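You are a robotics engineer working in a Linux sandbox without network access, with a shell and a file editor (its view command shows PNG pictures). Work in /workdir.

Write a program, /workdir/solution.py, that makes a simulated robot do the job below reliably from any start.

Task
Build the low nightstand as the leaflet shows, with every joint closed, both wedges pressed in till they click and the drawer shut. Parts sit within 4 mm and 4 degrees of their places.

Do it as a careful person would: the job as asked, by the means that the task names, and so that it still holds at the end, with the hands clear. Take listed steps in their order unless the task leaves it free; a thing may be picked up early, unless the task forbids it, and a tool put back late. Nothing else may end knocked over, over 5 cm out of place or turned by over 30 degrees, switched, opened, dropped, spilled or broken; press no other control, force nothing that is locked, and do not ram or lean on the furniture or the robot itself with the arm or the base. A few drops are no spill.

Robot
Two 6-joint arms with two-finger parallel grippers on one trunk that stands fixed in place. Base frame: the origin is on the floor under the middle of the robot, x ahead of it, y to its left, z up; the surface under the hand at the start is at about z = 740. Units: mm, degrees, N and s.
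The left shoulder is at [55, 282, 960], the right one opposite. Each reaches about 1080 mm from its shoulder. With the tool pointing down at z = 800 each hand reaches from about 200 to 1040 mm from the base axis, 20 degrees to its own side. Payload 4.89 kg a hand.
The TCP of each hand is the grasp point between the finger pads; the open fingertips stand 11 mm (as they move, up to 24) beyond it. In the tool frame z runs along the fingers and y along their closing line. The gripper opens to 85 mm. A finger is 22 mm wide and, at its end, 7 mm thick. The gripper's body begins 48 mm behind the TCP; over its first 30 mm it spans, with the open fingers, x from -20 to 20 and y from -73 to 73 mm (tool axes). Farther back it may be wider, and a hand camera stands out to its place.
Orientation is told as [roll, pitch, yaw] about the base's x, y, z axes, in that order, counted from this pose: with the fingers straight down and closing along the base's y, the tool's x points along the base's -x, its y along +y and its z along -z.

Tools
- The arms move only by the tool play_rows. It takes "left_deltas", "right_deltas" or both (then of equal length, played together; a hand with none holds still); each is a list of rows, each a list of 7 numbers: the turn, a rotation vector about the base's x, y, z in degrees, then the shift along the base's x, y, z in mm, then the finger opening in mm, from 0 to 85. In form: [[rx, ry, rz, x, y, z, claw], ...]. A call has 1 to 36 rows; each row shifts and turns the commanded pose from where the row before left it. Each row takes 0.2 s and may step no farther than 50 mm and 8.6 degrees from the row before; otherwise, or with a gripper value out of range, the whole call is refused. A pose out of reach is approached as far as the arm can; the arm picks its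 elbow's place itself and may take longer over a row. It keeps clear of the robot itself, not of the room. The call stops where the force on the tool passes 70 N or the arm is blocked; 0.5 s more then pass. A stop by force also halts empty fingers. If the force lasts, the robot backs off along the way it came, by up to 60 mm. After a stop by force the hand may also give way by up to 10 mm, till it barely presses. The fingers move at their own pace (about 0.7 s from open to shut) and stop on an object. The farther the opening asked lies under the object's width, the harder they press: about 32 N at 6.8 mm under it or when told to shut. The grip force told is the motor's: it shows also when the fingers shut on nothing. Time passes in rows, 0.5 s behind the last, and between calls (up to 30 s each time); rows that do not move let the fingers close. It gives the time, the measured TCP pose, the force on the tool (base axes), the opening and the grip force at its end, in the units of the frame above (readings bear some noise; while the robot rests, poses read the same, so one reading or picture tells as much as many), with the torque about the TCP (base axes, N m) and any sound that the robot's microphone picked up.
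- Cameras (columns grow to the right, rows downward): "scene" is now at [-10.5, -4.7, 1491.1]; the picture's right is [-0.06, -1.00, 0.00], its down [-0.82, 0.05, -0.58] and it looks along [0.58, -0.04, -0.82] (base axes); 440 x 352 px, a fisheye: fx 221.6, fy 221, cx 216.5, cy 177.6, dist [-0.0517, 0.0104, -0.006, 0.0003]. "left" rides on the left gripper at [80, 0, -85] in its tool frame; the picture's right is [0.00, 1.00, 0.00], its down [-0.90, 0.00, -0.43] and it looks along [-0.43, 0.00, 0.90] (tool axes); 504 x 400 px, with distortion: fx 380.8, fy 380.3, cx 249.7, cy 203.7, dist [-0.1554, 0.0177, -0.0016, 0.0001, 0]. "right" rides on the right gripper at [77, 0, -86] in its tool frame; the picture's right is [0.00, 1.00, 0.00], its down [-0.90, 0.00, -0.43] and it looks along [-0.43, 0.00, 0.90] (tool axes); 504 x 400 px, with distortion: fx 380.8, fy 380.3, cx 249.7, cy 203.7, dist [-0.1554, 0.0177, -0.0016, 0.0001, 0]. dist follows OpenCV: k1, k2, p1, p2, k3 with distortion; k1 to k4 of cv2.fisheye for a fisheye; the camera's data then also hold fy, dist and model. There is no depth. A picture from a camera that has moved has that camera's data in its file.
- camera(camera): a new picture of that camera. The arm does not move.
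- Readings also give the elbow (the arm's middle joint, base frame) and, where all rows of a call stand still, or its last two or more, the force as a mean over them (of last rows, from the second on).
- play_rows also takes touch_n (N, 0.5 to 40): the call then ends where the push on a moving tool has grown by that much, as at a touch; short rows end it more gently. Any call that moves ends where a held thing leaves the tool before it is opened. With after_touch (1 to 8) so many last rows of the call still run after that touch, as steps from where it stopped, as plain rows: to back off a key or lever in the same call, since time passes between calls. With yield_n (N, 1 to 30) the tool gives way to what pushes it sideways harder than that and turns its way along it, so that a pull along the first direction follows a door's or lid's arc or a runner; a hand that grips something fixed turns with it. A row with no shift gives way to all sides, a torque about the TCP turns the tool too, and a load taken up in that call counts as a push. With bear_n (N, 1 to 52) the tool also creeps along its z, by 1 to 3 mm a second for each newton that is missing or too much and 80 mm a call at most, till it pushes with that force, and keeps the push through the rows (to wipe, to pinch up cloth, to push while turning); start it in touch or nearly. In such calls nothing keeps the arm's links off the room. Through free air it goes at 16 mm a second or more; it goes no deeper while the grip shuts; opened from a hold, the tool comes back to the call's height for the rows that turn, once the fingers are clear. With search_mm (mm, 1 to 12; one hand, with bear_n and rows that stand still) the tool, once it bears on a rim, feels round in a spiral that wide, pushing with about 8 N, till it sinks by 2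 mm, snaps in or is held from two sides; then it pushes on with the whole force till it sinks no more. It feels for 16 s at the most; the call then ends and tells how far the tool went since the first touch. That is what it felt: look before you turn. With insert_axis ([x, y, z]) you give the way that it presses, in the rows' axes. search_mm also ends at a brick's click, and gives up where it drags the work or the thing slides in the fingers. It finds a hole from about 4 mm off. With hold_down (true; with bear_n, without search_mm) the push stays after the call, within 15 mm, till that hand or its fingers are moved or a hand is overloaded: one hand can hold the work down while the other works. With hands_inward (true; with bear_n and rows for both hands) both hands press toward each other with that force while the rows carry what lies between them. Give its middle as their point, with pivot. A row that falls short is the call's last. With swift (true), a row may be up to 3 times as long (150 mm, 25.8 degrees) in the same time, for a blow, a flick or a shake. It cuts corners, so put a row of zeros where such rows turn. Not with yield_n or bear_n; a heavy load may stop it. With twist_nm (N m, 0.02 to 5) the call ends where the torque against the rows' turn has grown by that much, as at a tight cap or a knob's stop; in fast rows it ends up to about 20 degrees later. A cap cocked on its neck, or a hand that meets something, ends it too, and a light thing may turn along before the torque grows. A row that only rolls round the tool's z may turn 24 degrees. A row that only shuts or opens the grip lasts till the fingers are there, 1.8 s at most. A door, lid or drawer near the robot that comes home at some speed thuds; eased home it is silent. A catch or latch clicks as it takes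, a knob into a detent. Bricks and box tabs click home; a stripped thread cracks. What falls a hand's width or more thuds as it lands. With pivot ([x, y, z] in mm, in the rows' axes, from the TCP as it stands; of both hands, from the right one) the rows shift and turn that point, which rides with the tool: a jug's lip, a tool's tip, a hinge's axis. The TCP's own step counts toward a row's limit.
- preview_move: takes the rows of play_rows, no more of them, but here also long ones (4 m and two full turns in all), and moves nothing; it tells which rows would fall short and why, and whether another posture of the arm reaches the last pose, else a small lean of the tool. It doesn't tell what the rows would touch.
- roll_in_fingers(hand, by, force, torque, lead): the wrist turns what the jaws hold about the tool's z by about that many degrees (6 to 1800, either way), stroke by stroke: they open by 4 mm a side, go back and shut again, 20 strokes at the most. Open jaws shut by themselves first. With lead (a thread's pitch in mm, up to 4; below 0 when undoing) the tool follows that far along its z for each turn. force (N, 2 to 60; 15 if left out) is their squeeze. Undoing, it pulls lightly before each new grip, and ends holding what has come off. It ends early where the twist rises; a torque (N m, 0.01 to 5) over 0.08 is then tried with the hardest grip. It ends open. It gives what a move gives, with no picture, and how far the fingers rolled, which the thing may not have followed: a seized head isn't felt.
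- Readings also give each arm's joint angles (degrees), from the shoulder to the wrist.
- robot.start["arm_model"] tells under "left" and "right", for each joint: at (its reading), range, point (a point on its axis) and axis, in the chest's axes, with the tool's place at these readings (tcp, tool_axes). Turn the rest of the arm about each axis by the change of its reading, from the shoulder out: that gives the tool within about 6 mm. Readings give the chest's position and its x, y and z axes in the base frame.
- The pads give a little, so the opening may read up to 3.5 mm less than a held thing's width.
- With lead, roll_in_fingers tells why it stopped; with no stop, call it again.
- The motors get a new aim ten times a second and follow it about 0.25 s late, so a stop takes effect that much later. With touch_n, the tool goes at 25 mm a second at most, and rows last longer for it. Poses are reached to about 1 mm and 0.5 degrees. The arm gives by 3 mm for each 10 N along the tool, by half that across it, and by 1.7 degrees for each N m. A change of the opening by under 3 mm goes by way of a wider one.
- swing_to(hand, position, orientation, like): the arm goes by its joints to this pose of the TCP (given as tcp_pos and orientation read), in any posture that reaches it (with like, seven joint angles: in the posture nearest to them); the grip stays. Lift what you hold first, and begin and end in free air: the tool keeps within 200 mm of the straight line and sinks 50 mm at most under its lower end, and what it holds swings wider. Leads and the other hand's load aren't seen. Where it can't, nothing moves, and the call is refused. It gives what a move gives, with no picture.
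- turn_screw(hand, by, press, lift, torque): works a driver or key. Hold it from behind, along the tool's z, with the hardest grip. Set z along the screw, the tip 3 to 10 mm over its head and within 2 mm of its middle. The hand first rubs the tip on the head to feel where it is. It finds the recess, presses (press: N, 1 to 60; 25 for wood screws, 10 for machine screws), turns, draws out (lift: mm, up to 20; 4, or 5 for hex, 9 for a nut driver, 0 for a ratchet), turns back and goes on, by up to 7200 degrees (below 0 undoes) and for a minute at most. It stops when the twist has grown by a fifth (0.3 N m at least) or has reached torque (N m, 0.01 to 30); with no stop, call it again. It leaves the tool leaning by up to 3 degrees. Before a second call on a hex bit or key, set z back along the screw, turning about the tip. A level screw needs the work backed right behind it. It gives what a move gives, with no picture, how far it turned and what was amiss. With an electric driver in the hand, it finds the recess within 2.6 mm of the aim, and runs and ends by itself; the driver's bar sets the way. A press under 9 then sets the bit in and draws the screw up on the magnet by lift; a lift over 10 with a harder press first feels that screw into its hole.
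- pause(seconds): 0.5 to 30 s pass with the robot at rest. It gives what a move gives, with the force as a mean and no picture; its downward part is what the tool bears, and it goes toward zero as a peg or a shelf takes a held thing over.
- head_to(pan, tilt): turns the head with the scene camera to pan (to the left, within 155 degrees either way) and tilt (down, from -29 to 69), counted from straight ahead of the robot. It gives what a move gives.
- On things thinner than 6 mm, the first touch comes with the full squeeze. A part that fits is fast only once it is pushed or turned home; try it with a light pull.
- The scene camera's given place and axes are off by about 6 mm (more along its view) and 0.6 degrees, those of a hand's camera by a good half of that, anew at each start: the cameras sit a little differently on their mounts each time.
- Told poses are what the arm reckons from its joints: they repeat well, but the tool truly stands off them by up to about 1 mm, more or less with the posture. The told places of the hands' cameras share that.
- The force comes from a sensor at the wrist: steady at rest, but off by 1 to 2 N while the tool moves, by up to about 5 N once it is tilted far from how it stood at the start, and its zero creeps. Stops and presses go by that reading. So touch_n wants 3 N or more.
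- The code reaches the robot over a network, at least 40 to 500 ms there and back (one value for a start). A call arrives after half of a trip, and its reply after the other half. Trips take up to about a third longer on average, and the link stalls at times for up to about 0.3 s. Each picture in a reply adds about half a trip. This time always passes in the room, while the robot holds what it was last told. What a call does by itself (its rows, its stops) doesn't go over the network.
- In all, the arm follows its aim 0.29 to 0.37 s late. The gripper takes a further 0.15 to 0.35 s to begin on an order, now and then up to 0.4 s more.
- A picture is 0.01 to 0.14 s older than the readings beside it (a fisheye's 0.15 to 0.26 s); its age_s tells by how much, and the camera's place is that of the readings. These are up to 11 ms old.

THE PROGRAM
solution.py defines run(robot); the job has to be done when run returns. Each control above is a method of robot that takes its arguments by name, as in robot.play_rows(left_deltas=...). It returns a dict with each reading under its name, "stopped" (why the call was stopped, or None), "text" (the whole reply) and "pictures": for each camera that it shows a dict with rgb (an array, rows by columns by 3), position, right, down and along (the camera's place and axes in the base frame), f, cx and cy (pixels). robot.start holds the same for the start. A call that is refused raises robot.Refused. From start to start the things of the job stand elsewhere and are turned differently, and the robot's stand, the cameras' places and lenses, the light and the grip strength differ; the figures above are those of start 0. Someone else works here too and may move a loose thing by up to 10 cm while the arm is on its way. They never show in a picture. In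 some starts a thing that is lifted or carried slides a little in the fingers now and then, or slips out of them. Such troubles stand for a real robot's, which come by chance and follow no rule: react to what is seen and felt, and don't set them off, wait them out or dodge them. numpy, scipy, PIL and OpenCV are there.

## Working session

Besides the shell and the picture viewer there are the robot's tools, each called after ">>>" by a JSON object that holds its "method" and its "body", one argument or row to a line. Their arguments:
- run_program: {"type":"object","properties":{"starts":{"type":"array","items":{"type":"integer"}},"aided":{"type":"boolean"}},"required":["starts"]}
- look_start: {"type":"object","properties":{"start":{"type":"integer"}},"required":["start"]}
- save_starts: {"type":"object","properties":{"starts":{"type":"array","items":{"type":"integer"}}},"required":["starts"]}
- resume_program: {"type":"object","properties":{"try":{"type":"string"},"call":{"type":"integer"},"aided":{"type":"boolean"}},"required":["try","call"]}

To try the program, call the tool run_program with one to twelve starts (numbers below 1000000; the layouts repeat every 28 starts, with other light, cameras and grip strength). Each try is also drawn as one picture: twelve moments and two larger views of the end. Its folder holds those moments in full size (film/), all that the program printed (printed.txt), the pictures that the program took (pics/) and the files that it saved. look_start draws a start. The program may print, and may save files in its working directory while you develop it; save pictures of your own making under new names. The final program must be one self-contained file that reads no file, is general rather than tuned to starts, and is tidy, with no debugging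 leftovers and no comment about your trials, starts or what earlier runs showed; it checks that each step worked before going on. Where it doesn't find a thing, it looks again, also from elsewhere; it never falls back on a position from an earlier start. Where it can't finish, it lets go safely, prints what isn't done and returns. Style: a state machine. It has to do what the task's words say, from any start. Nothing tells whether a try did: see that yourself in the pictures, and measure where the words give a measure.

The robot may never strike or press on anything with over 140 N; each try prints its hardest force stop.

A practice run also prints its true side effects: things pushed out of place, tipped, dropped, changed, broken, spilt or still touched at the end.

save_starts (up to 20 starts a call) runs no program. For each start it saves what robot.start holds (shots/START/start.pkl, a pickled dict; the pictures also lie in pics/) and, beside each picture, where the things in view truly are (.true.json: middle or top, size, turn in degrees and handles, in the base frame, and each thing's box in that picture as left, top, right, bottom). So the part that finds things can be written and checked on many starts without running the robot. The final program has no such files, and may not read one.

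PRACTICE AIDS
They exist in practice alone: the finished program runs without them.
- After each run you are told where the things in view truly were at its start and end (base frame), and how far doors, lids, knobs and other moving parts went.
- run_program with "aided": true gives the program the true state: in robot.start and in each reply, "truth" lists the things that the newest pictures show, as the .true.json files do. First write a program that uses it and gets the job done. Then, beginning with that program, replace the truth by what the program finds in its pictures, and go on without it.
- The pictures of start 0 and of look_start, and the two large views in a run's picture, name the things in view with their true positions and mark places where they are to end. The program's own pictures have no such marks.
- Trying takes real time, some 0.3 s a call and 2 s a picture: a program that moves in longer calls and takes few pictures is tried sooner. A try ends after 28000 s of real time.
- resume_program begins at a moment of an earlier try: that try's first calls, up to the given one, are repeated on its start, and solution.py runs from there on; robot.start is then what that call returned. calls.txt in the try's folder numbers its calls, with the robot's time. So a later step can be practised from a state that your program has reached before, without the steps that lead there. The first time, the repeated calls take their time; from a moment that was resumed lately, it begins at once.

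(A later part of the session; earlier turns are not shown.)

```bash
cd /workdir; cat dev/hook.py dev/rs.py dev/ovs.py | head -170; ls runs/039_start1 runs/039_start1/film; for s in 1 3 11 8; do grep -i "wedge" runs/039_start$s/printed.txt | tail -3 | cut -c1-300; done
```

```text
# ---- development aids (never part of the final program) ----
import pickle, time, sys, traceback
np.set_printoptions(suppress=True, linewidth=220, precision=2)
LOG = open('log.txt', 'w', buffering=1)
def log(*a): print(*a, file=LOG)
class Proxy:
    def __init__(s, robot, n=0):
        s._r, s.n, s.start, s.Refused, s.truth, s.t = robot, n, robot.start, robot.Refused, None, 0
    def __getattr__(s, name):
        f = getattr(s._r, name)
        def call(**k):
            t0 = time.time()
            s.n += 1
            try: r = f(**k)
            except s.Refused as e:
                log(s.n, name, 'REFUSED', e); raise
            if r.get('truth'): s.truth = r['truth']
            o = {a: (np.round(b, 2).tolist() if not isinstance(b, (str, bool)) else b) for a, b in k.items() if not a.endswith('_deltas')}
            msg = ''
            for h in ('left', 'right'):
                if h + '_deltas' in k:
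                    d = np.array(k[h + '_deltas'])
                    msg += f" {h[0].upper()}x{len(d)} d={d[:, 3:6].sum(0).round(1).tolist()} c={d[-1, 6]:.0f} -> {r[h + '_tcp_pos']} {r[h + '_orientation']} F{r[h + '_wrist_force']} M{r[h + '_moment']} w={r[h + '_width']} g={r[h + '_grip_force']}"
            extra = [l for l in r['text'].split('\n') if l and not l.startswith(('time', 'left_', 'right_', 'chest', 'head ', 'left joints', 'right joints'))] if name != 'camera' else ''
            s.t = r.get('time', s.t)
            log(f"{s.n} t={s.t} {name if name != 'play_rows' else ''}{o or ''}{msg}", extra or '')
            return r
        return call
class _P(pickle.Pickler):
    def persistent_id(s, o):
        if isinstance(o, Proxy): return 'ROBOT'
        if isinstance(o, (type, Shape)) or type(o).__name__ in ('Kind', 'function'):
            for k, v in globals().items():
                if v is o: return k
class _U(pickle.Unpickler):
    def persistent_load(s, k): return s.robot if k == 'ROBOT' else globals()[k]
def save_state(robot, obj, tag):
    with open(f'state_{robot.n:04d}_{tag}.pkl', 'wb') as f: _P(f).dump(obj)
def load_state(robot, path):
    u = _U(open(path, 'rb')); u.robot = robot
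    if robot is not None: robot.n = int(path.split('state_')[1][:4])
    b = u.load(); b.state = State[path.split('state_')[1][5:-4]]
    return b
def pose_text(T):
    return f"{T[:3, 3].round(1).tolist()} rot {turn_vector(T[:3, :3]).round(2).tolist()}"
def upgrade(builder):
    """bring the pickled state up to date with the source"""
    b = builder.bench; old = {j.name: j for j in builder.joints}; new = leaflet(b)
    for j in new:
        if j.name in old:
            o = old[j.name]; j.part = o.part; j.closed = getattr(o, 'closed', bool(o.part))
            for k in ('presses', 'clicks_before'):
                if hasattr(o, k): setattr(j, k, getattr(o, k))
            if builder.joint is o: builder.joint = j
    builder.joints = new; builder.troubles = []; builder.states = 0
    for o, k, v in [(builder, 'missing', {}), (builder, 'path', None), (b, 'attempt', None), (b, 'failed', []), (b, 'clicks', 0)] + [(t, 'rested', None) for t in b.things]:
        if not hasattr(o, k): setattr(o, k, v)
exec(open('/workdir/dev/env.py').read())
def fresh(run):
    s = int(run.split('start')[1])
    class R: start = pickle.load(open(f'/workdir/shots/{s % 28}/start.pkl', 'rb'))
    b = Bench(R)
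    d = sorted(glob.glob(f'/workdir/runs/{run}'))[-1]
    calls = [int(l.split()[0]) for l in open(d + '/log.txt') if ' camera{' in l]
    return b, calls
def pic_(run, n):
    d = f'/workdir/runs/{run}'
    calls = [int(l.split()[0]) for l in open(d + '/log.txt') if ' camera{' in l]
    files = sorted([f for f in glob.glob(d + '/pics/*.png') if not os.path.basename(f).startswith('000')], key=lambda f: int(os.path.basename(f).split('_')[0]))
    return files[len(files) - len(calls) + calls.index(n)]
def resurvey(run):
    global overview
    b, calls = fresh(run)
    views = [load_view(b, pic_(run, n)) for n in calls if n <= 26]
    overview = lambda bench: list(views)
    t0 = time.process_time()
    try: survey(b)
    except Trouble as e: print('TROUBLE', e)
    print(run, '%.0fs' % (time.process_time() - t0), [h.mount_error.round(1) for h in b.hands])
    return b, views, calls
"""ovs.py run:call[_name]... : small overlays in /tmp/a.png"""
import sys, glob, cv2, numpy as np
ims = []
for a in sys.argv[1:]:
    run, calls = a.split(':'); d = sorted(glob.glob(f'/workdir/runs/{run}*'))[-1]
    for n in calls.split(','):
        for f in sorted(glob.glob(f'{d}/ov/{int(n.split("_")[0]):04d}_{n.split("_")[1] if "_" in n else ""}*.jpg')):
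            im = cv2.imread(f)
            for k in range(im.shape[1] // 1008):
                ims.append(cv2.putText(cv2.resize(im[:, k * 1008:(k + 1) * 1008], (630, 500), interpolation=cv2.INTER_AREA), d[-2:] + ' ' + f.split('/')[-1][:-4], (5, 22), 0, .7, (0, 255, 255), 2))
n = min(3 if len(ims) != 4 else 2, len(ims)); print(len(ims))
while len(ims) % n: ims.append(ims[0] * 0)
cv2.imwrite('/tmp/a.png', np.vstack([np.hstack(ims[i:i + n]) for i in range(0, len(ims), n)]))
runs/039_start1:
calls.txt
film
film.png
log.txt
ov
pics
printed.txt
solution.py
state_0000_SURVEY.pkl
state_0026_CHOOSE.pkl
state_0034_SET_DOWN.pkl
state_0042_CHOOSE.pkl
state_0050_JOIN.pkl
state_0077_CHECK.pkl
state_0083_CHOOSE.pkl
state_0083_SLIDE.pkl
state_0091_CHOOSE.pkl
state_0099_SET_DOWN.pkl
state_0107_CHOOSE.pkl
state_0107_SLIDE.pkl
state_0115_CHOOSE.pkl
state_0115_TOW.pkl
state_0127_CHOOSE.pkl
state_0156_JOIN.pkl
state_0231_CHECK.pkl
state_0237_CHOOSE.pkl
state_0237_TOW.pkl
state_0250_CHOOSE.pkl
state_0268_FIND.pkl
state_0273_CHOOSE.pkl
state_0273_FIND.pkl
state_0284_JOIN.pkl
state_0299_CHECK.pkl
state_0305_CHOOSE.pkl
state_0328_JOIN.pkl
state_0344_CHECK.pkl
state_0350_CHOOSE.pkl
state_0371_JOIN.pkl
state_0385_CHECK.pkl
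state_0390_CHOOSE.pkl
state_0396_SET_DOWN.pkl
state_0404_CHOOSE.pkl
state_0410_JOIN.pkl
state_0426_CHECK.pkl
state_0430_CHOOSE.pkl
state_0436_SET_DOWN.pkl
state_0443_CHOOSE.pkl
state_0449_JOIN.pkl
state_0462_CHECK.pkl
state_0468_CHOOSE.pkl
state_0476_FIND.pkl
state_0508_FIND.pkl
state_0541_CHOOSE.pkl
state_0541_FIND.pkl
state_0543_FIND.pkl
state_0573_FIND.pkl
state_0603_FIND.pkl

runs/039_start1/film:
00_0s.png
01_35s.png
02_117s.png
03_167s.png
04_293s.png
05_427s.png
06_672s.png
07_926s.png
08_1153s.png
09_1357s.png
10_1710s.png
11_1922s.png
FIND: the wedge is not where it was
FIND: the wedge is not where it was
Not done: left wedge, right wedge, top panel, drawer
FIND: the wedge is not where it was
FIND: the wedge is not where it was
FIND: the wedge is not where it was
FIND: the wedge is not where it was
FIND: the wedge is not where it was
Not done: left wedge, right wedge, top panel, drawer
FIND: the wedge is not where it was
FIND: the wedge is not where it was
FIND: the wedge is not where it was
```

```bash
cd /workdir; cat src/h_planning.py src/g_grasps.py
```

```text
# ---------------------------------------------------------------------------
# Planning how a part gets into the grasp that its joint needs
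# ---------------------------------------------------------------------------
REGRASP_COST = 3.0
Regrasp = collections.namedtuple("Regrasp", "hold station taken")   # taken: the other hand's grasp in a hand-over
Slide = collections.namedtuple("Slide", "part hand tool by")
HAND_BALLS = np.array([(0, 18, 8, 14), (0, -18, 8, 14), (0, 26, -22, 18), (0, -26, -22, 18), (0, 40, -62, 30),
                       (0, -40, -62, 30), (0, 0, -100, 42), (0, 0, -170, 45), (84, 0, -99, 30)], float)


def best_of(costs):
    """The (hand, grasp) indices of the least cost."""
    return tuple(map(int, np.unravel_index(costs.argmin(), costs.shape)))


def exposure(corners):
    """The cost of holding a part with its corners so, from where it might tumble off the table if it slipped."""
    low, high = corners.min(1), corners.max(1)
    middles = (low + high) / 2
    inside = np.minimum(middles[:, :2] - TABLE.low[:2], TABLE.high[:2] - middles[:, :2]).min(1)
    heights = high[:, 2] - TABLE_Z
    return np.clip(90 + 0.6 * heights - inside, 0, None) / 60 + heights / 250


class Transfer:
    """The ways to hold one part, as arrays of costs with a row for each hand and a column for each grasp."""

    def __init__(self, bench, part):
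        self.bench, self.part, self.held = bench, part, isinstance(part.carrier, Hand)
        self.grasps = grasps_of(part.shape).with_held(part) if self.held else grasps_of(part.shape)
        self.obstacles = bench.solids([part])
        self.any = np.zeros((2, len(self.grasps.poses)))

    def along(self, poses, among):
        """The costs of holding the part at all the poses, for the holds whose cost so far is finite."""
        return np.array([self.grasps.costs(hand.arm, np.isfinite(row), poses, self.obstacles)
                         + hand.misgivings(poses[-1] @ self.grasps.poses)
                         for hand, row in zip(self.bench.hands, among)])

    def lifting(self, pose, among):
        return self.along([pose, moved(pose, LIFT * Z)], among)

    def rolling(self, pose):
        """The costs of holds in which the wrist has to roll the long way round to bring the part to a pose."""
        rolls = [[hand.arm.joints(end @ self.grasps.poses)[0][:, 5] for hand in self.bench.hands] for end in (self.part.pose, pose)]
        return (np.abs(np.subtract(*rolls)) > 190) * (0.3 + norm(self.grasps.twists, axis=1))

    def later(self, stations):
        """Where the part, put at these stations, will be when it is taken again."""
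        return stations

    lifting_later = lifting

    def present(self):
        """The holds that are to be had without a regrasp."""
        if not self.held:
            return self.lifting(self.part.pose, self.any) + self.grasps.flaws
        holds = self.any + np.inf
        holds[self.bench.hands.index(self.part.carrier), -1] = self.grasps.flaws[-1]
        return holds

    def _clear(self, poses, least, obstacles=None):
        return Solids.of(self.part.shape, poses).clearance(obstacles or self.obstacles, least + 1) >= least

    def resting_places(self):
        """Poses in which the part could be put down, on the table or on the base."""
        shape, random, count = self.part.shape, np.random.default_rng(1), 14000
        spots = np.column_stack([random.uniform(TABLE.low[0] + 45, 980, count),
                                 random.uniform(TABLE.low[1] + 80, TABLE.high[1] - 80, count), np.full(count, TABLE_Z)])
        spots[:1000] = place(self.bench.base.pose, random.uniform(-1, 1, (1000, 3)) * (70, 90, 0) + BASE.high[2] * Z)
        rests = np.array([shape.lying(rotation, np.zeros(3)) for rotation, steadiness in shape.rests if steadiness > 14])
        poses = np.tile(np.eye(4), (count, 1, 1))
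        poses[:, :3, :3], poses[:, :3, 3] = turn(np.outer(random.uniform(0, 360, count), Z)), spots
        poses = poses @ rests[random.integers(len(rests), size=count)]
        return poses[(spots[:, 0] > TABLE.low[0] + 40) & self._clear(shift(z=14) @ poses, 12)]

    def meeting_places(self):
        """Poses over the table in which the part could pass from hand to hand."""
        random, count = np.random.default_rng(2), 4000
        rotations = (turn(np.outer(random.uniform(0, 90, count), Z)) @ turn(np.outer(random.choice([0, 0, 30, 45], count), Y))
                     @ Rotation.create_group("O").as_matrix()[random.integers(24, size=count)])
        poses = np.tile(np.eye(4), (count, 1, 1))
        poses[:, :3, :3] = rotations
        poses[:, :3, 3] = (random.uniform((TABLE.low[0] + 100, -200, TABLE_Z + 85), (950, 150, TABLE_Z + 300), (count, 3))
                           - rotations @ self.part.shape.centroid)
        return poses[self._clear(poses, 30)]

    def _bounds(self, stations, holds, resting):
        """For each station and hand, about the least that one of the holds costs there."""
        bounds, random = np.full((len(stations), 2), np.inf), np.random.default_rng(3)
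        for side, hand in enumerate(self.bench.hands):
            chosen = np.flatnonzero(np.isfinite(holds[side]))
            chosen = chosen[np.argsort(holds[side, chosen] + random.uniform(0, 2.5, len(chosen)))[:160]]
            for rows in np.array_split(np.arange(len(stations)), len(stations) // 600 + 1) if len(chosen) else ():
                joints, costs = self.grasps.reach_costs(hand.arm, chosen, stations[rows])
                if resting:
                    reached = np.isfinite(costs)
                    wrists = hand.arm.wrists(joints[reached])
                    low = (wrists[..., 2] < TABLE_Z + np.array([63, 46])) & (wrists[..., 0] > TABLE.low[0] - 50)
                    costs[reached] += np.where(low.any(1), np.inf, 0)
                    costs[self._lowest(stations[rows], chosen) < 2] = np.inf
                bounds[rows, side] = (costs + holds[side, chosen]).min(1)
        return bounds

    def _lowest(self, stations, chosen):
        """How far the hand stays above the surface on which the part rests."""
        ups, which = np.unique(stations[:, 2, :3].round(4), axis=0, return_inverse=True)
        lowest = np.zeros((len(ups), len(chosen)))
        for column, grasp in enumerate(chosen):
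            hand = np.vstack([hand_shape(round(self.grasps.widths[grasp] + FINGER_GAP)).corners, CAMERA_SHAPE.corners])
            lowest[:, column] = (place(self.grasps.poses[grasp], hand) @ ups.T).min(0)
        return (lowest - (self.part.shape.corners @ ups.T).min(0)[:, None])[which.ravel()]

    def _by_setting_down(self, station, holds, wanted):
        before = holds + self.lifting(station, holds)
        if np.isfinite(before).any():
            yield best_of(before), before.min() + self.lifting_later(station, wanted)

    def _by_handing_over(self, station, holds, wanted):
        grasps, before = self.grasps, holds + self.along([station], holds)
        after = self.along([station], wanted + before.min(1)[::-1, None])
        for side, giver in enumerate(self.bench.hands):
            given, taken = np.flatnonzero(np.isfinite(before[side])), np.flatnonzero(np.isfinite(after[1 - side]))
            if not len(given) or not len(taken):
                continue
            balls = [(grasps.poses[rows, :3, :3] @ HAND_BALLS[:, :3].T + grasps.poses[rows, :3, 3:]).astype(np.float32)
                     for rows in (given, taken)]
            overlap = np.array([(HAND_BALLS[:, 3] + HAND_BALLS[:, 3:] - norm(ball[:, :, None] - balls[1][:, :, None],
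                                                                         axis=1)).max((1, 2)) for ball in balls[0]])
            pairs = before[side, given, None] + (after + wanted)[1 - side, taken] + 0.2 * np.maximum(overlap + 8, 0)
            joints = giver.other.arm.joints(station @ grasps.poses[taken])[0]
            for grasp in given[np.argsort(pairs.min(1))[:2]]:
                body = giver.solids(giver.arm.joints((station @ grasps.poses[grasp])[None])[0][0],
                                    grasps.widths[grasp] + FINGER_GAP)
                gaps = Space(giver.other.arm, body, grasps.widths[taken].max() + FINGER_GAP).clearance(joints, 25)
                costs = self.any + np.inf
                costs[1 - side, taken] = (before[side, grasp] + after[1 - side, taken]
                                          + np.where(gaps < 6, np.inf, (25 - gaps) ** 2 / 300))
                yield (side, int(grasp)), costs

    def regrasps(self, holds, wanted, widely=False, kinds=(True, False)):
        """The costs of the wanted holds that one regrasp leads to, and for each that regrasp.
        Either the best is sought, or widely for many."""
        reached, moves, wanted = self.any + np.inf, {}, wanted + self.grasps.flaws
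        if self.held:
            wanted[:, -1] = np.inf
        for resting in kinds:
            stations = self.resting_places if resting else self.meeting_places
            corners = self.part.shape.corners @ stations[:, :3, :3].swapaxes(1, 2) + stations[:, None, :3, 3]
            detours = REGRASP_COST + norm(corners.mean(1) - self.part.middle, axis=1) / 800 + exposure(corners)
            before, after = self._bounds(stations, holds, resting), self._bounds(self.later(stations), wanted, resting)
            bounds = detours + (before.min(1) + after.min(1) if resting else (before + after[:, ::-1]).min(1))
            order = np.argsort(bounds + np.random.default_rng(4).uniform(0, 6 if widely else 0.8, len(bounds)))
            found = 0
            for at in order[np.isfinite(bounds[order])][:150]:
                way = self._by_setting_down if resting else self._by_handing_over
                for hold, costs in way(stations[at], holds, wanted):
                    costs = costs + detours[at] + self.grasps.flaws
                    for key in map(tuple, np.argwhere(costs < reached).tolist()):
                        moves[key] = Regrasp(hold, stations[at], None if resting else key[1])
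                    reached, found = np.minimum(reached, costs), found + np.isfinite(costs).any()
                if found >= (30 if widely else 12):
                    break
        return reached, moves

    def first_step(self, wanted):
        """The hold to begin with and the regrasp to follow it, with no station if none is needed.
        None if two regrasps do not lead to a wanted hold."""
        holds = self.present()
        if not np.isfinite(holds).any() or not np.isfinite(wanted).any():
            return None
        step, cost = Regrasp(best_of(holds + wanted), None, None), (holds + wanted).min()
        if cost > holds.min() + (wanted + self.grasps.flaws).min() + REGRASP_COST + 1:
            once, moves = self.regrasps(holds, wanted)
            if (once + wanted).min() < cost:
                step, cost = moves[best_of(once + wanted)], (once + wanted).min()
        if not np.isfinite(cost):
            some = np.random.default_rng(5).random(self.any.shape) < 700 / self.any.shape[1]
            once, moves = self.regrasps(holds, np.where(some, 0, np.inf), True)
            twice, later = self.regrasps(once, wanted)
            step = moves[later[best_of(twice + wanted)].hold] if later else None
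        return step

    def slide_cost(self, by):
        """The cost of lifting the part after it is slid; if that cannot be done, the nearer the better."""
        lifting = (self.lifting(moved(self.part.pose, by), self.any) + self.grasps.flaws).min()
        return min(lifting + norm(by) / 300, 30 + by[0] / 50 if by[0] < -7 else np.inf)


# ---------------------------------------------------------------------------
# Planning work with the shut fingertips
# ---------------------------------------------------------------------------
def fingertips_on(bench, part, spot, inward, by):
    """The best (hand, tool pose) with the shut fingertips just short of a spot of the part, from which they can
    push inward and go by the shift; None if there is none."""
    across = unit(np.cross(inward, [0.6, 0.8, 0.1]))
    pointings = [(0, inward)] + [(lean, turn(inward * azimuth) @ turn(across * lean) @ inward)
                                 for lean in (12, 22, 30, 38, 46) for azimuth in range(0, 360, 30)]
    leans = np.repeat([lean for lean, _ in pointings], 12)
    tools = np.array([tool_along(spot - (8 + lean / 5) * inward, pointing, across) @ spin(Z, roll) @ shift(z=-tip_reach(0))
                      for lean, pointing in pointings for roll in range(0, 360, 30)])
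    stages = [(tools, ()), (tools @ shift(z=-BACK_OFF), ())]
    stages += [(shift(*(share * by + 8 * inward)) @ tools, [part]) for share in np.linspace(0, 1, int(norm(by) / 35) + 2)]
    costs = np.array([leans / 10 + hand.misgivings(tools) + np.zeros(len(tools)) for hand in bench.hands])
    for (row, hand), (poses, without) in itertools.product(zip(costs, bench.hands), stages):
        live = np.flatnonzero(np.isfinite(row))
        if len(live):
            gaps = Space(hand.arm, bench.solids(without), 0).tool_clearance(poses[live], 12)
            slack = hand.arm.joints(poses[live])[1]
            row[live] += np.where((gaps < 3) | (slack < 3), np.inf, ((12 - gaps) / 6 + (25 - slack).clip(0) / 8) / len(stages))
    side, best = best_of(costs)
    return (bench.hands[side], tools[best]) if np.isfinite(costs).any() else None


def top_spot(part, near):
    """A spot where fingertips from above meet the part's top, near a given point."""
    steps, levels = np.arange(-30, 31, 3.0), np.arange(TABLE_Z, part.corners[:, 2].max(), 1.0)
    columns = np.stack(np.meshgrid(*(near[:2, None] + steps), levels, indexing="ij"), -1)
    filled = part.shape.distance(place(inv(part.pose), columns.reshape(-1, 3))).reshape(columns.shape[:3]) < 0
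    tops = (columns[..., 2] * filled).max(2).astype(np.float32)
    highest = (tops >= cv2.dilate(tops, np.ones((9, 9))) - 5) & (tops > 0)
    merits = cv2.GaussianBlur(highest.astype(np.float32), (0, 0), 2) - np.hypot(steps, steps[:, None]) / 100
    i, j = best_of(np.where(highest, -merits, np.inf))
    return np.array([*columns[i, j, 0, :2], tops[i, j] + 0.5])


def best_slide(bench, part, cost_of):
    """The way to slide a part over the table, by the shift of the least cost; None if there is none."""
    obstacles, centroid, choices = bench.solids([part]), place(part.pose, part.shape.centroid), []
    brink = TABLE.low[0] + (28 if part.shape in (BOARD, WEDGE) else 65)
    ways = turn(np.outer(range(0, 360, 15), Z)) @ X
    shifts = [length * way for way in ways for length in (30, 50, 75, 105, 150, 210)]
    shifts += [way * (brink - centroid[0]) / way[0] for way in ways if 8 < centroid[0] - brink < -210 * way[0]]
    for by in shifts:
        poses = np.array([moved(part.pose, share * by + 15 * Z) for share in np.linspace(0, 1, 6)])
        gaps, end = Solids.of(part.shape, poses).clearance(obstacles, 12), centroid + by
        if gaps.min() > gaps[0] - 1 and end[0] > brink - 1 and TABLE.low[1] + 65 < end[1] < TABLE.high[1] - 65:
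            choices.append((cost_of(by), by))
    for ahead, (cost, by) in itertools.product((0, 35, 60), sorted(choices, key=lambda choice: choice[0])[:12]):
        found = np.isfinite(cost) and fingertips_on(bench, part, top_spot(part, centroid + ahead * unit(by)), -Z, by)
        if found:
            return Slide(part, *found, by)
    return None


def cost_with_base_slid(transfer, joint, by):
    """The cost of a joint once the bare base has been slid by so much."""
    base, before = transfer.bench.base, transfer.bench.base.pose
    base.pose = moved(before, by)
    cost = joint.costs(Transfer(transfer.bench, transfer.part), transfer.any).min()
    base.pose = before
    return cost + norm(by) / 100


# ---------------------------------------------------------------------------
# Planning how the base is towed to where the arms reach all of the nightstand
# ---------------------------------------------------------------------------
POST_SITE = shift(TABLE.low[0] + 192, -305, TABLE_Z) @ spin(Z, -24)   # for the second post
SITE = shift(TABLE.low[0] + 128, -315, TABLE_Z) @ spin(Z, -87)        # for all that follows
RAIL = [(x, y, 0) for x in (0, 110) for y in (-116, 116)]             # points of the base that must stay on the table
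TOWING_GIVE = 4.0      # degrees by which the post's joint and the hand give before the base turns
FRICTION_ARM = 165.0   # the torque that turns the base on the table, over the force that slides it (mm)


def off_site(post, site):
    """How far the base with this post is from a site, as a share of what the work there allows."""
    distance, angle = gap(post.pose, site @ post.local)
    return max(distance / 8, gap(post.carrier.pose, site)[1] / 3.5)


def towing_torques(poses, post):
    """For each step between poses of the base its length, and the torque on the post over the sliding force (mm)."""
    steps = np.diff([(*pose[:2, 3], np.radians(heading(pose)) * FRICTION_ARM) for pose in poses], axis=0)
    levers, lengths = (poses[1:, :3, :3] + poses[:-1, :3, :3]) @ post.local[:3, 3] / 2, norm(steps, axis=1) + 0.1
    return lengths, (FRICTION_ARM * steps[:, 2] - levers[:, 0] * steps[:, 1] + levers[:, 1] * steps[:, 0]) / lengths


def towing_path(bench, post, start, site):
    """Poses of the base on a short and free way to a site, with little torque on the post."""
    ends = np.array([(*pose[:2, 3], heading(pose)) for pose in (start, site)])
    fixed = Solids.joined([Solids.of(thing.shape, thing.pose) for thing in bench.things if thing.shape in (RACK, WEDGE_BLOCK)])

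    def poses_of(inner):
        return np.array([shift(x, y, TABLE_Z) @ spin(Z, angle) for x, y, angle in [ends[0], *inner.reshape(-1, 3), ends[1]]])

    def misfits(inner):
        poses = poses_of(inner)
        lengths, torques = towing_torques(poses, post)
        gaps = Solids.of(BASE, poses).clearance(fixed, 22)
        overhangs = [TABLE.low[0] + 15 - place(pose, RAIL)[:, 0].min() for pose in poses]
        return np.concatenate([torques * np.sqrt(lengths) / 1500, lengths / 30, (22 - gaps) / 4, np.clip(overhangs, 0, None) / 3])

    return list(poses_of(least_squares(misfits, np.linspace(*ends, 10)[1:-1].ravel(), max_nfev=40).x))


def rides(poses, shape):
    """Which of the poses have the shape resting on the base rather than on the table."""
    return (poses[..., 2, :3] @ shape.corners.T).min(-1) + poses[..., 2, 3] > TABLE_Z + BASE.high[2] / 2


def is_in_the_way(part, path):
    """Whether the base would push the part along the path."""
    gaps = Solids.of(BASE, np.array(path)).clearance(Solids.of(part.shape, part.pose), 9)
    return not rides(part.pose, part.shape) and gaps.min() < 8


class Clearing(Transfer):
    """The ways to put a part aside, or on the base, so that this can be towed along a path."""

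    def __init__(self, bench, part, path):
        super().__init__(bench, part)
        self.ride = path[-1] @ inv(path[0])
        self.swept = Solids.joined([Solids.of(BASE, pose) for pose in path])
        stations = self.resting_places[norm(self.resting_places[:, :2, 3] - part.pose[:2, 3], axis=1) < 450]
        riding = rides(stations, part.shape)
        free = riding | self._clear(stations, 20, self.swept)
        around = bench.solids([thing for thing in bench.things if thing is part or bench.base in (thing, thing.carrier)])
        for pose in path:
            free[riding] &= self._clear(pose @ inv(path[0]) @ stations[riding], 15, around)
        self.resting_places = stations[free]
        bench.base.pose = path[-1]
        self.afterwards = Transfer(bench, part)
        bench.base.pose = path[0]

    def later(self, stations):
        return np.where(rides(stations, self.part.shape)[..., None, None], self.ride @ stations, stations)

    def lifting_later(self, pose, among):
        return self.afterwards.lifting(self.later(pose), among)

    def slide_cost(self, by):
        pose = moved(self.part.pose, by)
        if not self._clear(pose[None], 18, self.swept)[0]:
            return np.inf
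        return min((self.afterwards.lifting(pose, self.any) + self.grasps.flaws).min(), 5) / 3 + norm(by) / 100

    def aside(self, joint):
        """The hold and the station, if possible one from which the part can go straight to its joint."""
        base, before, holds = self.bench.base, self.bench.base.pose, self.present()
        base.pose = self.ride @ before
        wanted = joint.costs(self.afterwards, self.any).min(0)
        base.pose = before
        for goal in (wanted, self.any):
            once, moves = self.regrasps(holds, goal, kinds=[True])
            if moves:
                return moves[best_of(once + goal)]
        return None


def towing_hold(bench, post, path):
    """The hand and the grasp on the post for towing the base, and the leg of the path for which they serve well."""
    grasps, base, table = grasps_of(POST), bench.base, Solids.of(TABLE, np.eye(4))
    low = np.where(grasps.poses[:, 2, 3] < 140, grasps.poses[:, 2, 3] / 100, np.inf)
    own = np.array([low + 4 * (1 - grasps.covers) + hand.misgivings(post.pose @ grasps.poses) for hand in bench.hands])
    worst, choices = np.where(np.isfinite(own), 0, np.inf), []
    for count, (pose, before) in enumerate(zip(path, [path[1], *path]), 1):
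        base.pose = pose
        for row, hand in zip(worst, bench.hands):
            row[:] = np.maximum(row, grasps.costs(hand.arm, np.isfinite(row), [post.pose], bench.solids([post])))
            row[np.isinf(grasps.costs(hand.arm, np.isfinite(row), [post.pose, before @ post.local], table))] = np.inf
        if count > 1 and np.isfinite(worst).any():
            choices.append(((worst + own).min() - 0.5 * count - 2 * (count == len(path)), count, *best_of(worst + own)))
    base.pose = path[0]
    if not choices:
        raise Trouble("there is no hold by which to tow the base")
    _, count, side, grasp = min(choices)
    return bench.hands[side], grasps.poses[grasp], grasps.widths[grasp], path[:count]


# ---------------------------------------------------------------------------
# Grasps
# ---------------------------------------------------------------------------
DENSITY = 7.3e-6      # N/mm3
PAD_TWIST = 230.0     # N mm that the whole pads hold about their closing line
BACK_OFF, LIFT = 66.0, 40.0
FINGER_GAP = 8.0      # the least that the fingers are opened beyond a part's width


# A box whose two faces the pads press along an axis. The fingertips go so deep beyond a spot of it, from directions so
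# many degrees apart, and at least so much of the pads has to lie on it. A makeshift one is for want of any other.
Clamp = collections.namedtuple("Clamp", "axis box least_cover depth angle makeshift", defaults=(0.3, 9, 15, False))


class Grasps:
    """Tool poses in a part's frame that clamp it, at spots so far apart and at most so far from its centroid."""

    def __init__(self, shape, clamps, spacing, farthest=65.0):
        self.shape, self.clamps = shape, [clamp._replace(box=np.sort(np.reshape(clamp.box, (3, 2)))) for clamp in clamps]
        found = [self._from_clamp(clamp, spacing, farthest) for clamp in self.clamps]
        self.poses, self.widths, self.covers, self.twists, self.makeshifts = map(np.concatenate, zip(*found))
        self.margins = np.full(len(self.poses), 2.5)

    def _contacts(self, poses, axis, box):
        """The share of the pads that lies on a clamp, and a vector that, dotted with the upward direction
        in the part's frame, gives the share of their hold that the part's weight takes up by twisting."""
        tip = tip_reach(np.ptp(box[axis]))
        pad = np.array([(x * PAD_WIDTH, 0, tip - z * PAD_LENGTH, 1)
                        for x in np.linspace(-0.42, 0.42, 6) for z in np.linspace(0.04, 0.96, 13)])
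        points = (poses @ pad.T)[:, :3]
        touching = ((points > box[:, :1]) & (points < box[:, 1:])).all(1, keepdims=True) + 1e-6
        covers, centres = touching.mean((1, 2)), (points * touching).sum(2) / touching.sum(2)
        moments = np.cross(poses[:, :3, 1], self.shape.centroid - centres) * DENSITY * self.shape.volume
        return covers, moments / (PAD_TWIST * np.sqrt(np.maximum(covers, 0.1)))[:, None]

    def _from_clamp(self, clamp, spacing, farthest):
        axis, box, least_cover, depth, angle, makeshift = clamp
        width = float(np.ptp(box[axis]))
        b, c = np.delete(np.eye(3), axis, 0)
        grid = [np.unique(np.clip(middle + np.arange(-20, 21) * step, low + 3, high - 3))
                for middle, step, (low, high) in zip(self.shape.centroid, spacing, box)]
        grid[axis] = [box[axis].mean()]
        spots = np.array(list(itertools.product(*grid)))
        spots = spots[norm(np.delete(spots - self.shape.centroid, axis, 1), axis=1) <= farthest]
        poses = np.array([frame(np.column_stack([np.cross(y, z), y, z]), spot - (tip_reach(width) - depth) * z)
                          for z in [np.cos(a) * b + np.sin(a) * c for a in np.radians(np.arange(0, 360, angle))]
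                          for y in (np.cross(b, c), np.cross(c, b)) for spot in spots])
        covers, twists = self._contacts(poses, axis, box)
        keep = covers >= least_cover
        part = Solids.of(self.shape, np.eye(4))
        for spare, back, least in ((1, 0, 0.0), (FINGER_GAP, 0, 2.0), (FINGER_GAP, 20, 2.0), (FINGER_GAP, 45, 2.0)):
            tools = poses[keep] @ shift(z=-back)
            hand, camera = [Solids.of(shape, tools) for shape in (hand_shape(round(width + spare)), CAMERA_SHAPE)]
            keep[keep] = (hand.clearance(part, 3) >= least) & (camera.clearance(part, 8) >= 6)
        return poses[keep], np.full(keep.sum(), width), covers[keep], twists[keep], np.full(keep.sum(), makeshift)

    def with_held(self, part):
        """These grasps and, as the last, the very one in which the part is held."""
        pose, extended = inv(part.local)[None], copy.copy(self)
        contacts = [self._contacts(pose, axis, box) for axis, box, *_ in self.clamps if abs(pose[0, axis, 1]) > 0.7]
        covers, twists = max(contacts, key=lambda contact: contact[0][0])
        for name, last in zip(("poses", "widths", "covers", "twists", "makeshifts", "margins"),
                              (pose, [part.clamped], covers, twists, covers < 0.1, [0.0])):
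            setattr(extended, name, np.concatenate([getattr(self, name), last]))
        return extended

    @property
    def flaws(self):
        """The cost that each grasp has wherever it is used."""
        return 2 * (1 - self.covers) + 4 * self.makeshifts + np.minimum(norm(self.twists, axis=1), 1) ** 2

    def reach_costs(self, arm, chosen, poses):
        """The joint angles and a cost for each of the part's poses and each chosen grasp, whatever is in the way."""
        joints, slack = arm.joints((poses[:, None] @ self.poses[chosen]).reshape(-1, 4, 4))
        slack, strain = slack.reshape(len(poses), -1), np.abs(poses[:, 2, :3] @ self.twists[chosen].T)
        margins = self.margins[chosen]
        costs = np.maximum(14 - slack, 0) / 7 + 2 * strain ** 2
        costs[(slack < margins - 1) | (strain > 0.9 - 0.1 * margins)] = np.inf
        return joints.reshape(len(poses), -1, 6), costs

    def costs(self, arm, among, poses, obstacles):
        """For each grasp among those marked, the cost of holding the part so at all of the poses and of
        letting go at the first; infinite where that cannot be done."""
        chosen, out = np.flatnonzero(among), np.full(len(among), np.inf)
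        if not len(chosen):
            return out
        joints, costs = self.reach_costs(arm, chosen, np.array(poses))
        backed, slack = arm.joints(poses[0] @ self.poses[chosen] @ shift(z=-BACK_OFF))
        joints, costs = np.concatenate([joints, backed[None]]), costs.max(0)
        costs[(slack < 0) | (np.ptp(joints, axis=0).max(1) > 90)] = np.inf
        for width, (stage, at) in itertools.product(np.unique(self.widths[chosen]), enumerate(joints)):
            rows = np.flatnonzero(np.isfinite(costs) & (self.widths[chosen] == width))
            if len(rows):
                gaps = Space(arm, obstacles, width + FINGER_GAP * (stage in (0, len(poses)))).clearance(at[rows], 10)
                if stage < len(poses):
                    own = Solids.joined(arm.links(at[rows])).clearance(Solids.of(self.shape, poses[stage]), 15)
                    gaps = np.minimum(gaps, own - 5)
                costs[rows] += np.where(gaps < self.margins[chosen[rows]], np.inf, (10 - gaps) ** 2 / 50 / (1 + stage))
        out[chosen] = costs
        return out


ARM_CLAMPS = [Clamp(1, (-60, 15, -17, 17, 0, 28)), Clamp(1, (-140, -60, -17, 9, 0, 28)),
              Clamp(1, (-216, -140, -17, 17, 0, 28)), Clamp(2, (-211, -20, -1, 17, -10, 28))]
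WEDGE_BOX = (-3, 3, -9.5, 9.5, 0, 34)
WEDGE_CLAMPS = [Clamp(0, WEDGE_BOX, 0.12), Clamp(1, WEDGE_BOX, 0.12), Clamp(1, WEDGE_BOX, 0.05, 2, 30, True),
                Clamp(1, WEDGE_BOX, 0.03, -1.3, 180, True)]


@functools.lru_cache(None)
def grasps_of(shape):
    if shape is POST:
        return Grasps(shape, [Clamp(axis, POST.solids[0], 0.4) for axis in (0, 1)], (6, 7, 12), 75)
    if shape is BOARD:
        return Grasps(shape, [Clamp(0, shape.boxes[0])], (1, 12, 9), 115)
    if shape is RIGHT_ARM:
        return Grasps(shape, ARM_CLAMPS, (6, 3, 3), 62)
    if shape is LEFT_ARM:
        return Grasps(shape, [clamp._replace(box=mirrored([clamp.box])[0]) for clamp in ARM_CLAMPS], (6, 3, 3), 62)
    if shape is WEDGE:
        return Grasps(shape, WEDGE_CLAMPS, (9, 6, 3))
    if shape is PANEL:
        return Grasps(shape, [Clamp(2, shape.boxes[0], 0.8)], (10, 15, 1), 116)
    return Grasps(shape, [Clamp(0, shape.solids[0], 0.8)], (1, 8, 6), 60)
```

```bash
cd /workdir; cat dev/env.py | head -80; cat dev/main.py; cat > /tmp/m.py <<'E'
import cv2, glob, numpy as np, sys
ims=[]
for s in sys.argv[1:]:
    f=sorted(glob.glob(f'runs/039_start{s}/film/*'))[-1]; im=cv2.imread(f); print(im.shape)
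    ims.append(cv2.putText(cv2.resize(im,(640,int(640*im.shape[0]/im.shape[1]))),s,(5,25),0,1,(0,255,255),2))
while len(ims)%3: ims.append(ims[0]*0)
cv2.imwrite('/tmp/a.png',np.vstack([np.hstack(ims[i:i+3]) for i in range(0,len(ims),3)]))
E
python /tmp/m.py 1 3 11 0 5 10
```

```text
import sys, os, pickle, glob, json, time
os.environ['OMP_NUM_THREADS'] = '1'
for _f in sorted(glob.glob('/workdir/src/*.py')):
    exec(compile(open(_f).read(), _f, 'exec'))
np.set_printoptions(suppress=True, linewidth=200, precision=2)
def draw(v, things, all_things=None, sc=2, span=2):
    im = cv2.resize(np.ascontiguousarray(v.rgb[:, :, ::-1]), None, fx=sc, fy=sc, interpolation=cv2.INTER_CUBIC)
    for t in things:
        m = EdgeMatch(v, t, all_things or things, span)
        for p, o, w in zip(m.pixels, m.offsets, m.weights):
            c = (255, 0, 0) if w < .2 else (0, 255, 0) if abs(o) < .7 else (0, 0, 255)
            cv2.circle(im, tuple(np.round(((p + .5) * sc - .5) * 16).astype(int)), 14, c, -1, cv2.LINE_AA, 4)
    return np.ascontiguousarray(im[::-1, ::-1]) if not v.fisheye else im
def mosaic(ims, n, path):
    ims = list(ims)
    while len(ims) % n: ims.append(np.zeros_like(ims[0]))
    cv2.imwrite(path, np.vstack([np.hstack(ims[i:i+n]) for i in range(0, len(ims), n)]))
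def load_survey(d):
    start, out = pickle.load(open(f'{d}/survey.pkl', 'rb'))
    class R: pass
    R.start = start
    b = Bench(R); views = []; truth = {}
    for side, reading, r in out:
        h = getattr(b, side)
        for k in b.hands: k.read(reading)
        v = View(r['pictures'][side], h); v.screens = h.screens(h.pose) + h.other.screens(); views.append(v)
        for t in r.get('truth', []): truth[(t['name'], tuple(t['centre']))] = t
    return b, views, list(truth.values())
def load_view(b, path):
    """a picture of a run as a View of the bench's hand"""
    pic = json.load(open(path.replace('.png', '.json'))); pic['rgb'] = cv2.imread(path)[:, :, ::-1].copy()
    h = b.left if 'left' in os.path.basename(path) else b.right
    v = View(pic, h); v.screens = h.screens(v.told @ inv(h.mount)); return v
_cwd = os.getcwd(); os.chdir('/tmp'); exec(open('/workdir/dev/hook.py').read()); os.chdir(_cwd)
def log(*a): print(*a)
def rel(a, b):
    d = inv(a) @ b
    return np.r_[d[:3, 3], turn_vector(d[:3, :3])].round(2)
def state(run, n, tag=''):
    return load_state(None, sorted(glob.glob(f'/workdir/runs/{run}*/state_{n:04d}_{tag}*.pkl'), key=os.path.getmtime)[-1])
def pic(run, n):
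    d = sorted(glob.glob(f'/workdir/runs/{run}*'))[-1]
    calls = [int(l.split()[0]) for l in open(d + '/log.txt') if ' camera{' in l]
    files = sorted([f for f in glob.glob(d + '/pics/*.png') if not os.path.basename(f).startswith('000')], key=lambda f: int(os.path.basename(f).split('_')[0]))
    return files[len(files) - len(calls) + calls.index(n)]
import os
os.makedirs('ov', exist_ok=True)
def draw(v, things, all_things, sc=2, span=2):
    im = cv2.resize(np.ascontiguousarray(v.rgb[:, :, ::-1]), None, fx=sc, fy=sc, interpolation=cv2.INTER_CUBIC)
    for t in things:
        m = EdgeMatch(v, t, all_things, span)
        for p, o, w in zip(m.pixels, m.offsets, m.weights):
            c = (255, 0, 0) if w < .2 else (0, 255, 0) if abs(o) < .7 else (0, 0, 255)
            cv2.circle(im, tuple(np.round(((p + .5) * sc - .5) * 16).astype(int)), 16, c, -1, cv2.LINE_AA, 4)
    return np.ascontiguousarray(im[::-1, ::-1])
def rel(a, b):
    d = inv(a) @ b
    return np.r_[d[:3, 3], turn_vector(d[:3, :3])].round(1)
def truth_of(thing):
    ts = [t for t in (ROBOT.truth or []) if thing.name.split()[-1] in t['name']]
    if not ts: return ''
    t = min(ts, key=lambda t: norm(np.array(t['centre']) - thing.middle))
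    return f"mine-true {(thing.middle - t['centre']).round(1).tolist()} tilt {t['tilt']}"
_refit = refit
def refit(views, thing, spread, things, guesses=(), enough=1.0):
    before, pivot = thing.pose, pivot_of(thing)
    out = _refit(views, thing, spread, things, guesses, enough)
    log('   FIT', thing.name, len(views), 'n=%d share=%.2f' % out, 'moved', rel(pivot, thing.pose @ inv(before) @ pivot), truth_of(thing))
    cv2.imwrite(f'ov/{ROBOT.n:04d}_{thing.name.split()[-1]}.jpg', np.hstack([draw(v, [thing], things) for v in views[-2:]]))
    return out
_confirm_all = confirm_all
def confirm_all(views, spreads):
    before = {t: (t.pose, pivot_of(t)) for t in spreads}; things = views[0].hand.bench.things
    try: _confirm_all(views, spreads)
    finally:
        for t, (p, v) in before.items():
            log('   ALL', t.name, len(views), 'n=%d share=%.2f' % support(views, [t], things), 'moved', rel(v, t.pose @ inv(p) @ v), truth_of(t))
        log('   view errors', [v.own_error.round(1).tolist()[:3] for v in views])
        cv2.imwrite(f'ov/{ROBOT.n:04d}_all.jpg', np.hstack([draw(v, list(spreads), things) for v in views]))
_look_into = look_into
def look_into(q, *a):
    d = q.doubt(); t0 = time.process_time(); views = _look_into(q, *a); log('   doubt %.2f -> %.2f with %d views, %.1fs' % (d, q.doubt(), len(views), time.process_time() - t0)); return views
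_glide = Hand.glide
def glide(self, *a, **k):
    _glide(self, *a, **k)
    f = sys._getframe(1)
    if f.f_code.co_name == 'align': log('      align', f.f_locals['self'].error(self.load, f.f_locals['by']).round(2).tolist())
Hand.glide = glide
_advance = Builder.advance
def advance(self):
    if self.state.name != 'PLAN':
        g = self.grasps
        if self.state.name not in ('PICK_UP', 'HAND_OVER'): self.grasps = None
        tr = self.troubles
        if self.state.name != 'RECOVER': self.troubles = [(s, Trouble(str(t))) for s, t in tr]
        if self.state.name not in ('PICK_UP', 'HAND_OVER', 'RECOVER'): save_state(ROBOT, self, self.state.name)
        self.grasps = g; self.troubles = tr
    s = self.state; t0 = time.process_time(); miss = list(self.missing)
    if s.name not in ('CHOOSE', 'PLAN', 'RECOVER'): log('##', ROBOT.n, s.name, self.joint and self.joint.name, 't=%.0f' % ROBOT.t)
    _advance(self)
    if self.state.name == 'RECOVER': log('!! TROUBLE', ROBOT.n, s.name, self.troubles[-1][1])
    if s.name == 'FIND' and miss and self.state.name != 'RECOVER': t = miss[0]; log('   FOUND', t.name, t.middle.round(), truth_of(t), '%.1fs' % (time.process_time() - t0))
    if s.name == 'SURVEY': log([h.mount_error for h in self.bench.hands], [(t.name, t.middle.round().tolist()) for t in self.bench.things])
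    if s.name == 'CHECK' and self.joint.part: log('   CHECKED', self.joint.name, self.state.name, self.joint.error(self.joint.part).round(1).tolist(), rel(self.joint.seat, self.joint.part.local))
    if s.name == 'TOW': log('   TOWED', pose_text(self.bench.base.pose))
    if s.name == 'PLAN' and self.state.name == 'SLIDE': log('   STEP SLIDE', self.step.part.name, self.step.by.round(), self.step.tool[:3, 2], '%.1fs' % (time.process_time() - t0))
    if s.name == 'PLAN' and self.state.name != 'RECOVER' and self.step is not None and hasattr(self.step, 'hold'):
        g = self.grasps; i = self.step.hold[1]
        log('   STEP', self.state.name, 'hand', self.step.hold[0], 'w', g.widths[i], 'cover %.2f' % g.covers[i], g.poses[i][:3, 3].round(), g.poses[i][:3, 2], 'station', None if self.step.station is None else place(self.step.station, self.part.shape.centroid).round(), self.step.taken, '%.1fs' % (time.process_time() - t0))
Builder.advance = advance
def run(robot):
    global ROBOT
    ROBOT = Proxy(robot)
    if RESUME:
        builder = load_state(ROBOT, RESUME)
        if 'left_tcp_pos' in robot.start:
            for h in builder.bench.hands: h.read(robot.start)
        patch(builder)
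    else: builder = Builder(ROBOT)
    try:
        while builder.state is not State.END and not until(builder): builder.advance()
        after(builder)
    except Exception:
        log(traceback.format_exc()[-700:]); print('CRASH')
    print('calls', ROBOT.n, 't', ROBOT.t, 'made', sum(j.closed for j in builder.joints))
RESUME = None
def patch(builder): upgrade(builder)
def until(builder): return False
def after(builder): pass
(400, 640, 3)
(400, 640, 3)
(400, 640, 3)
(400, 640, 3)
(400, 640, 3)
(400, 640, 3)
```

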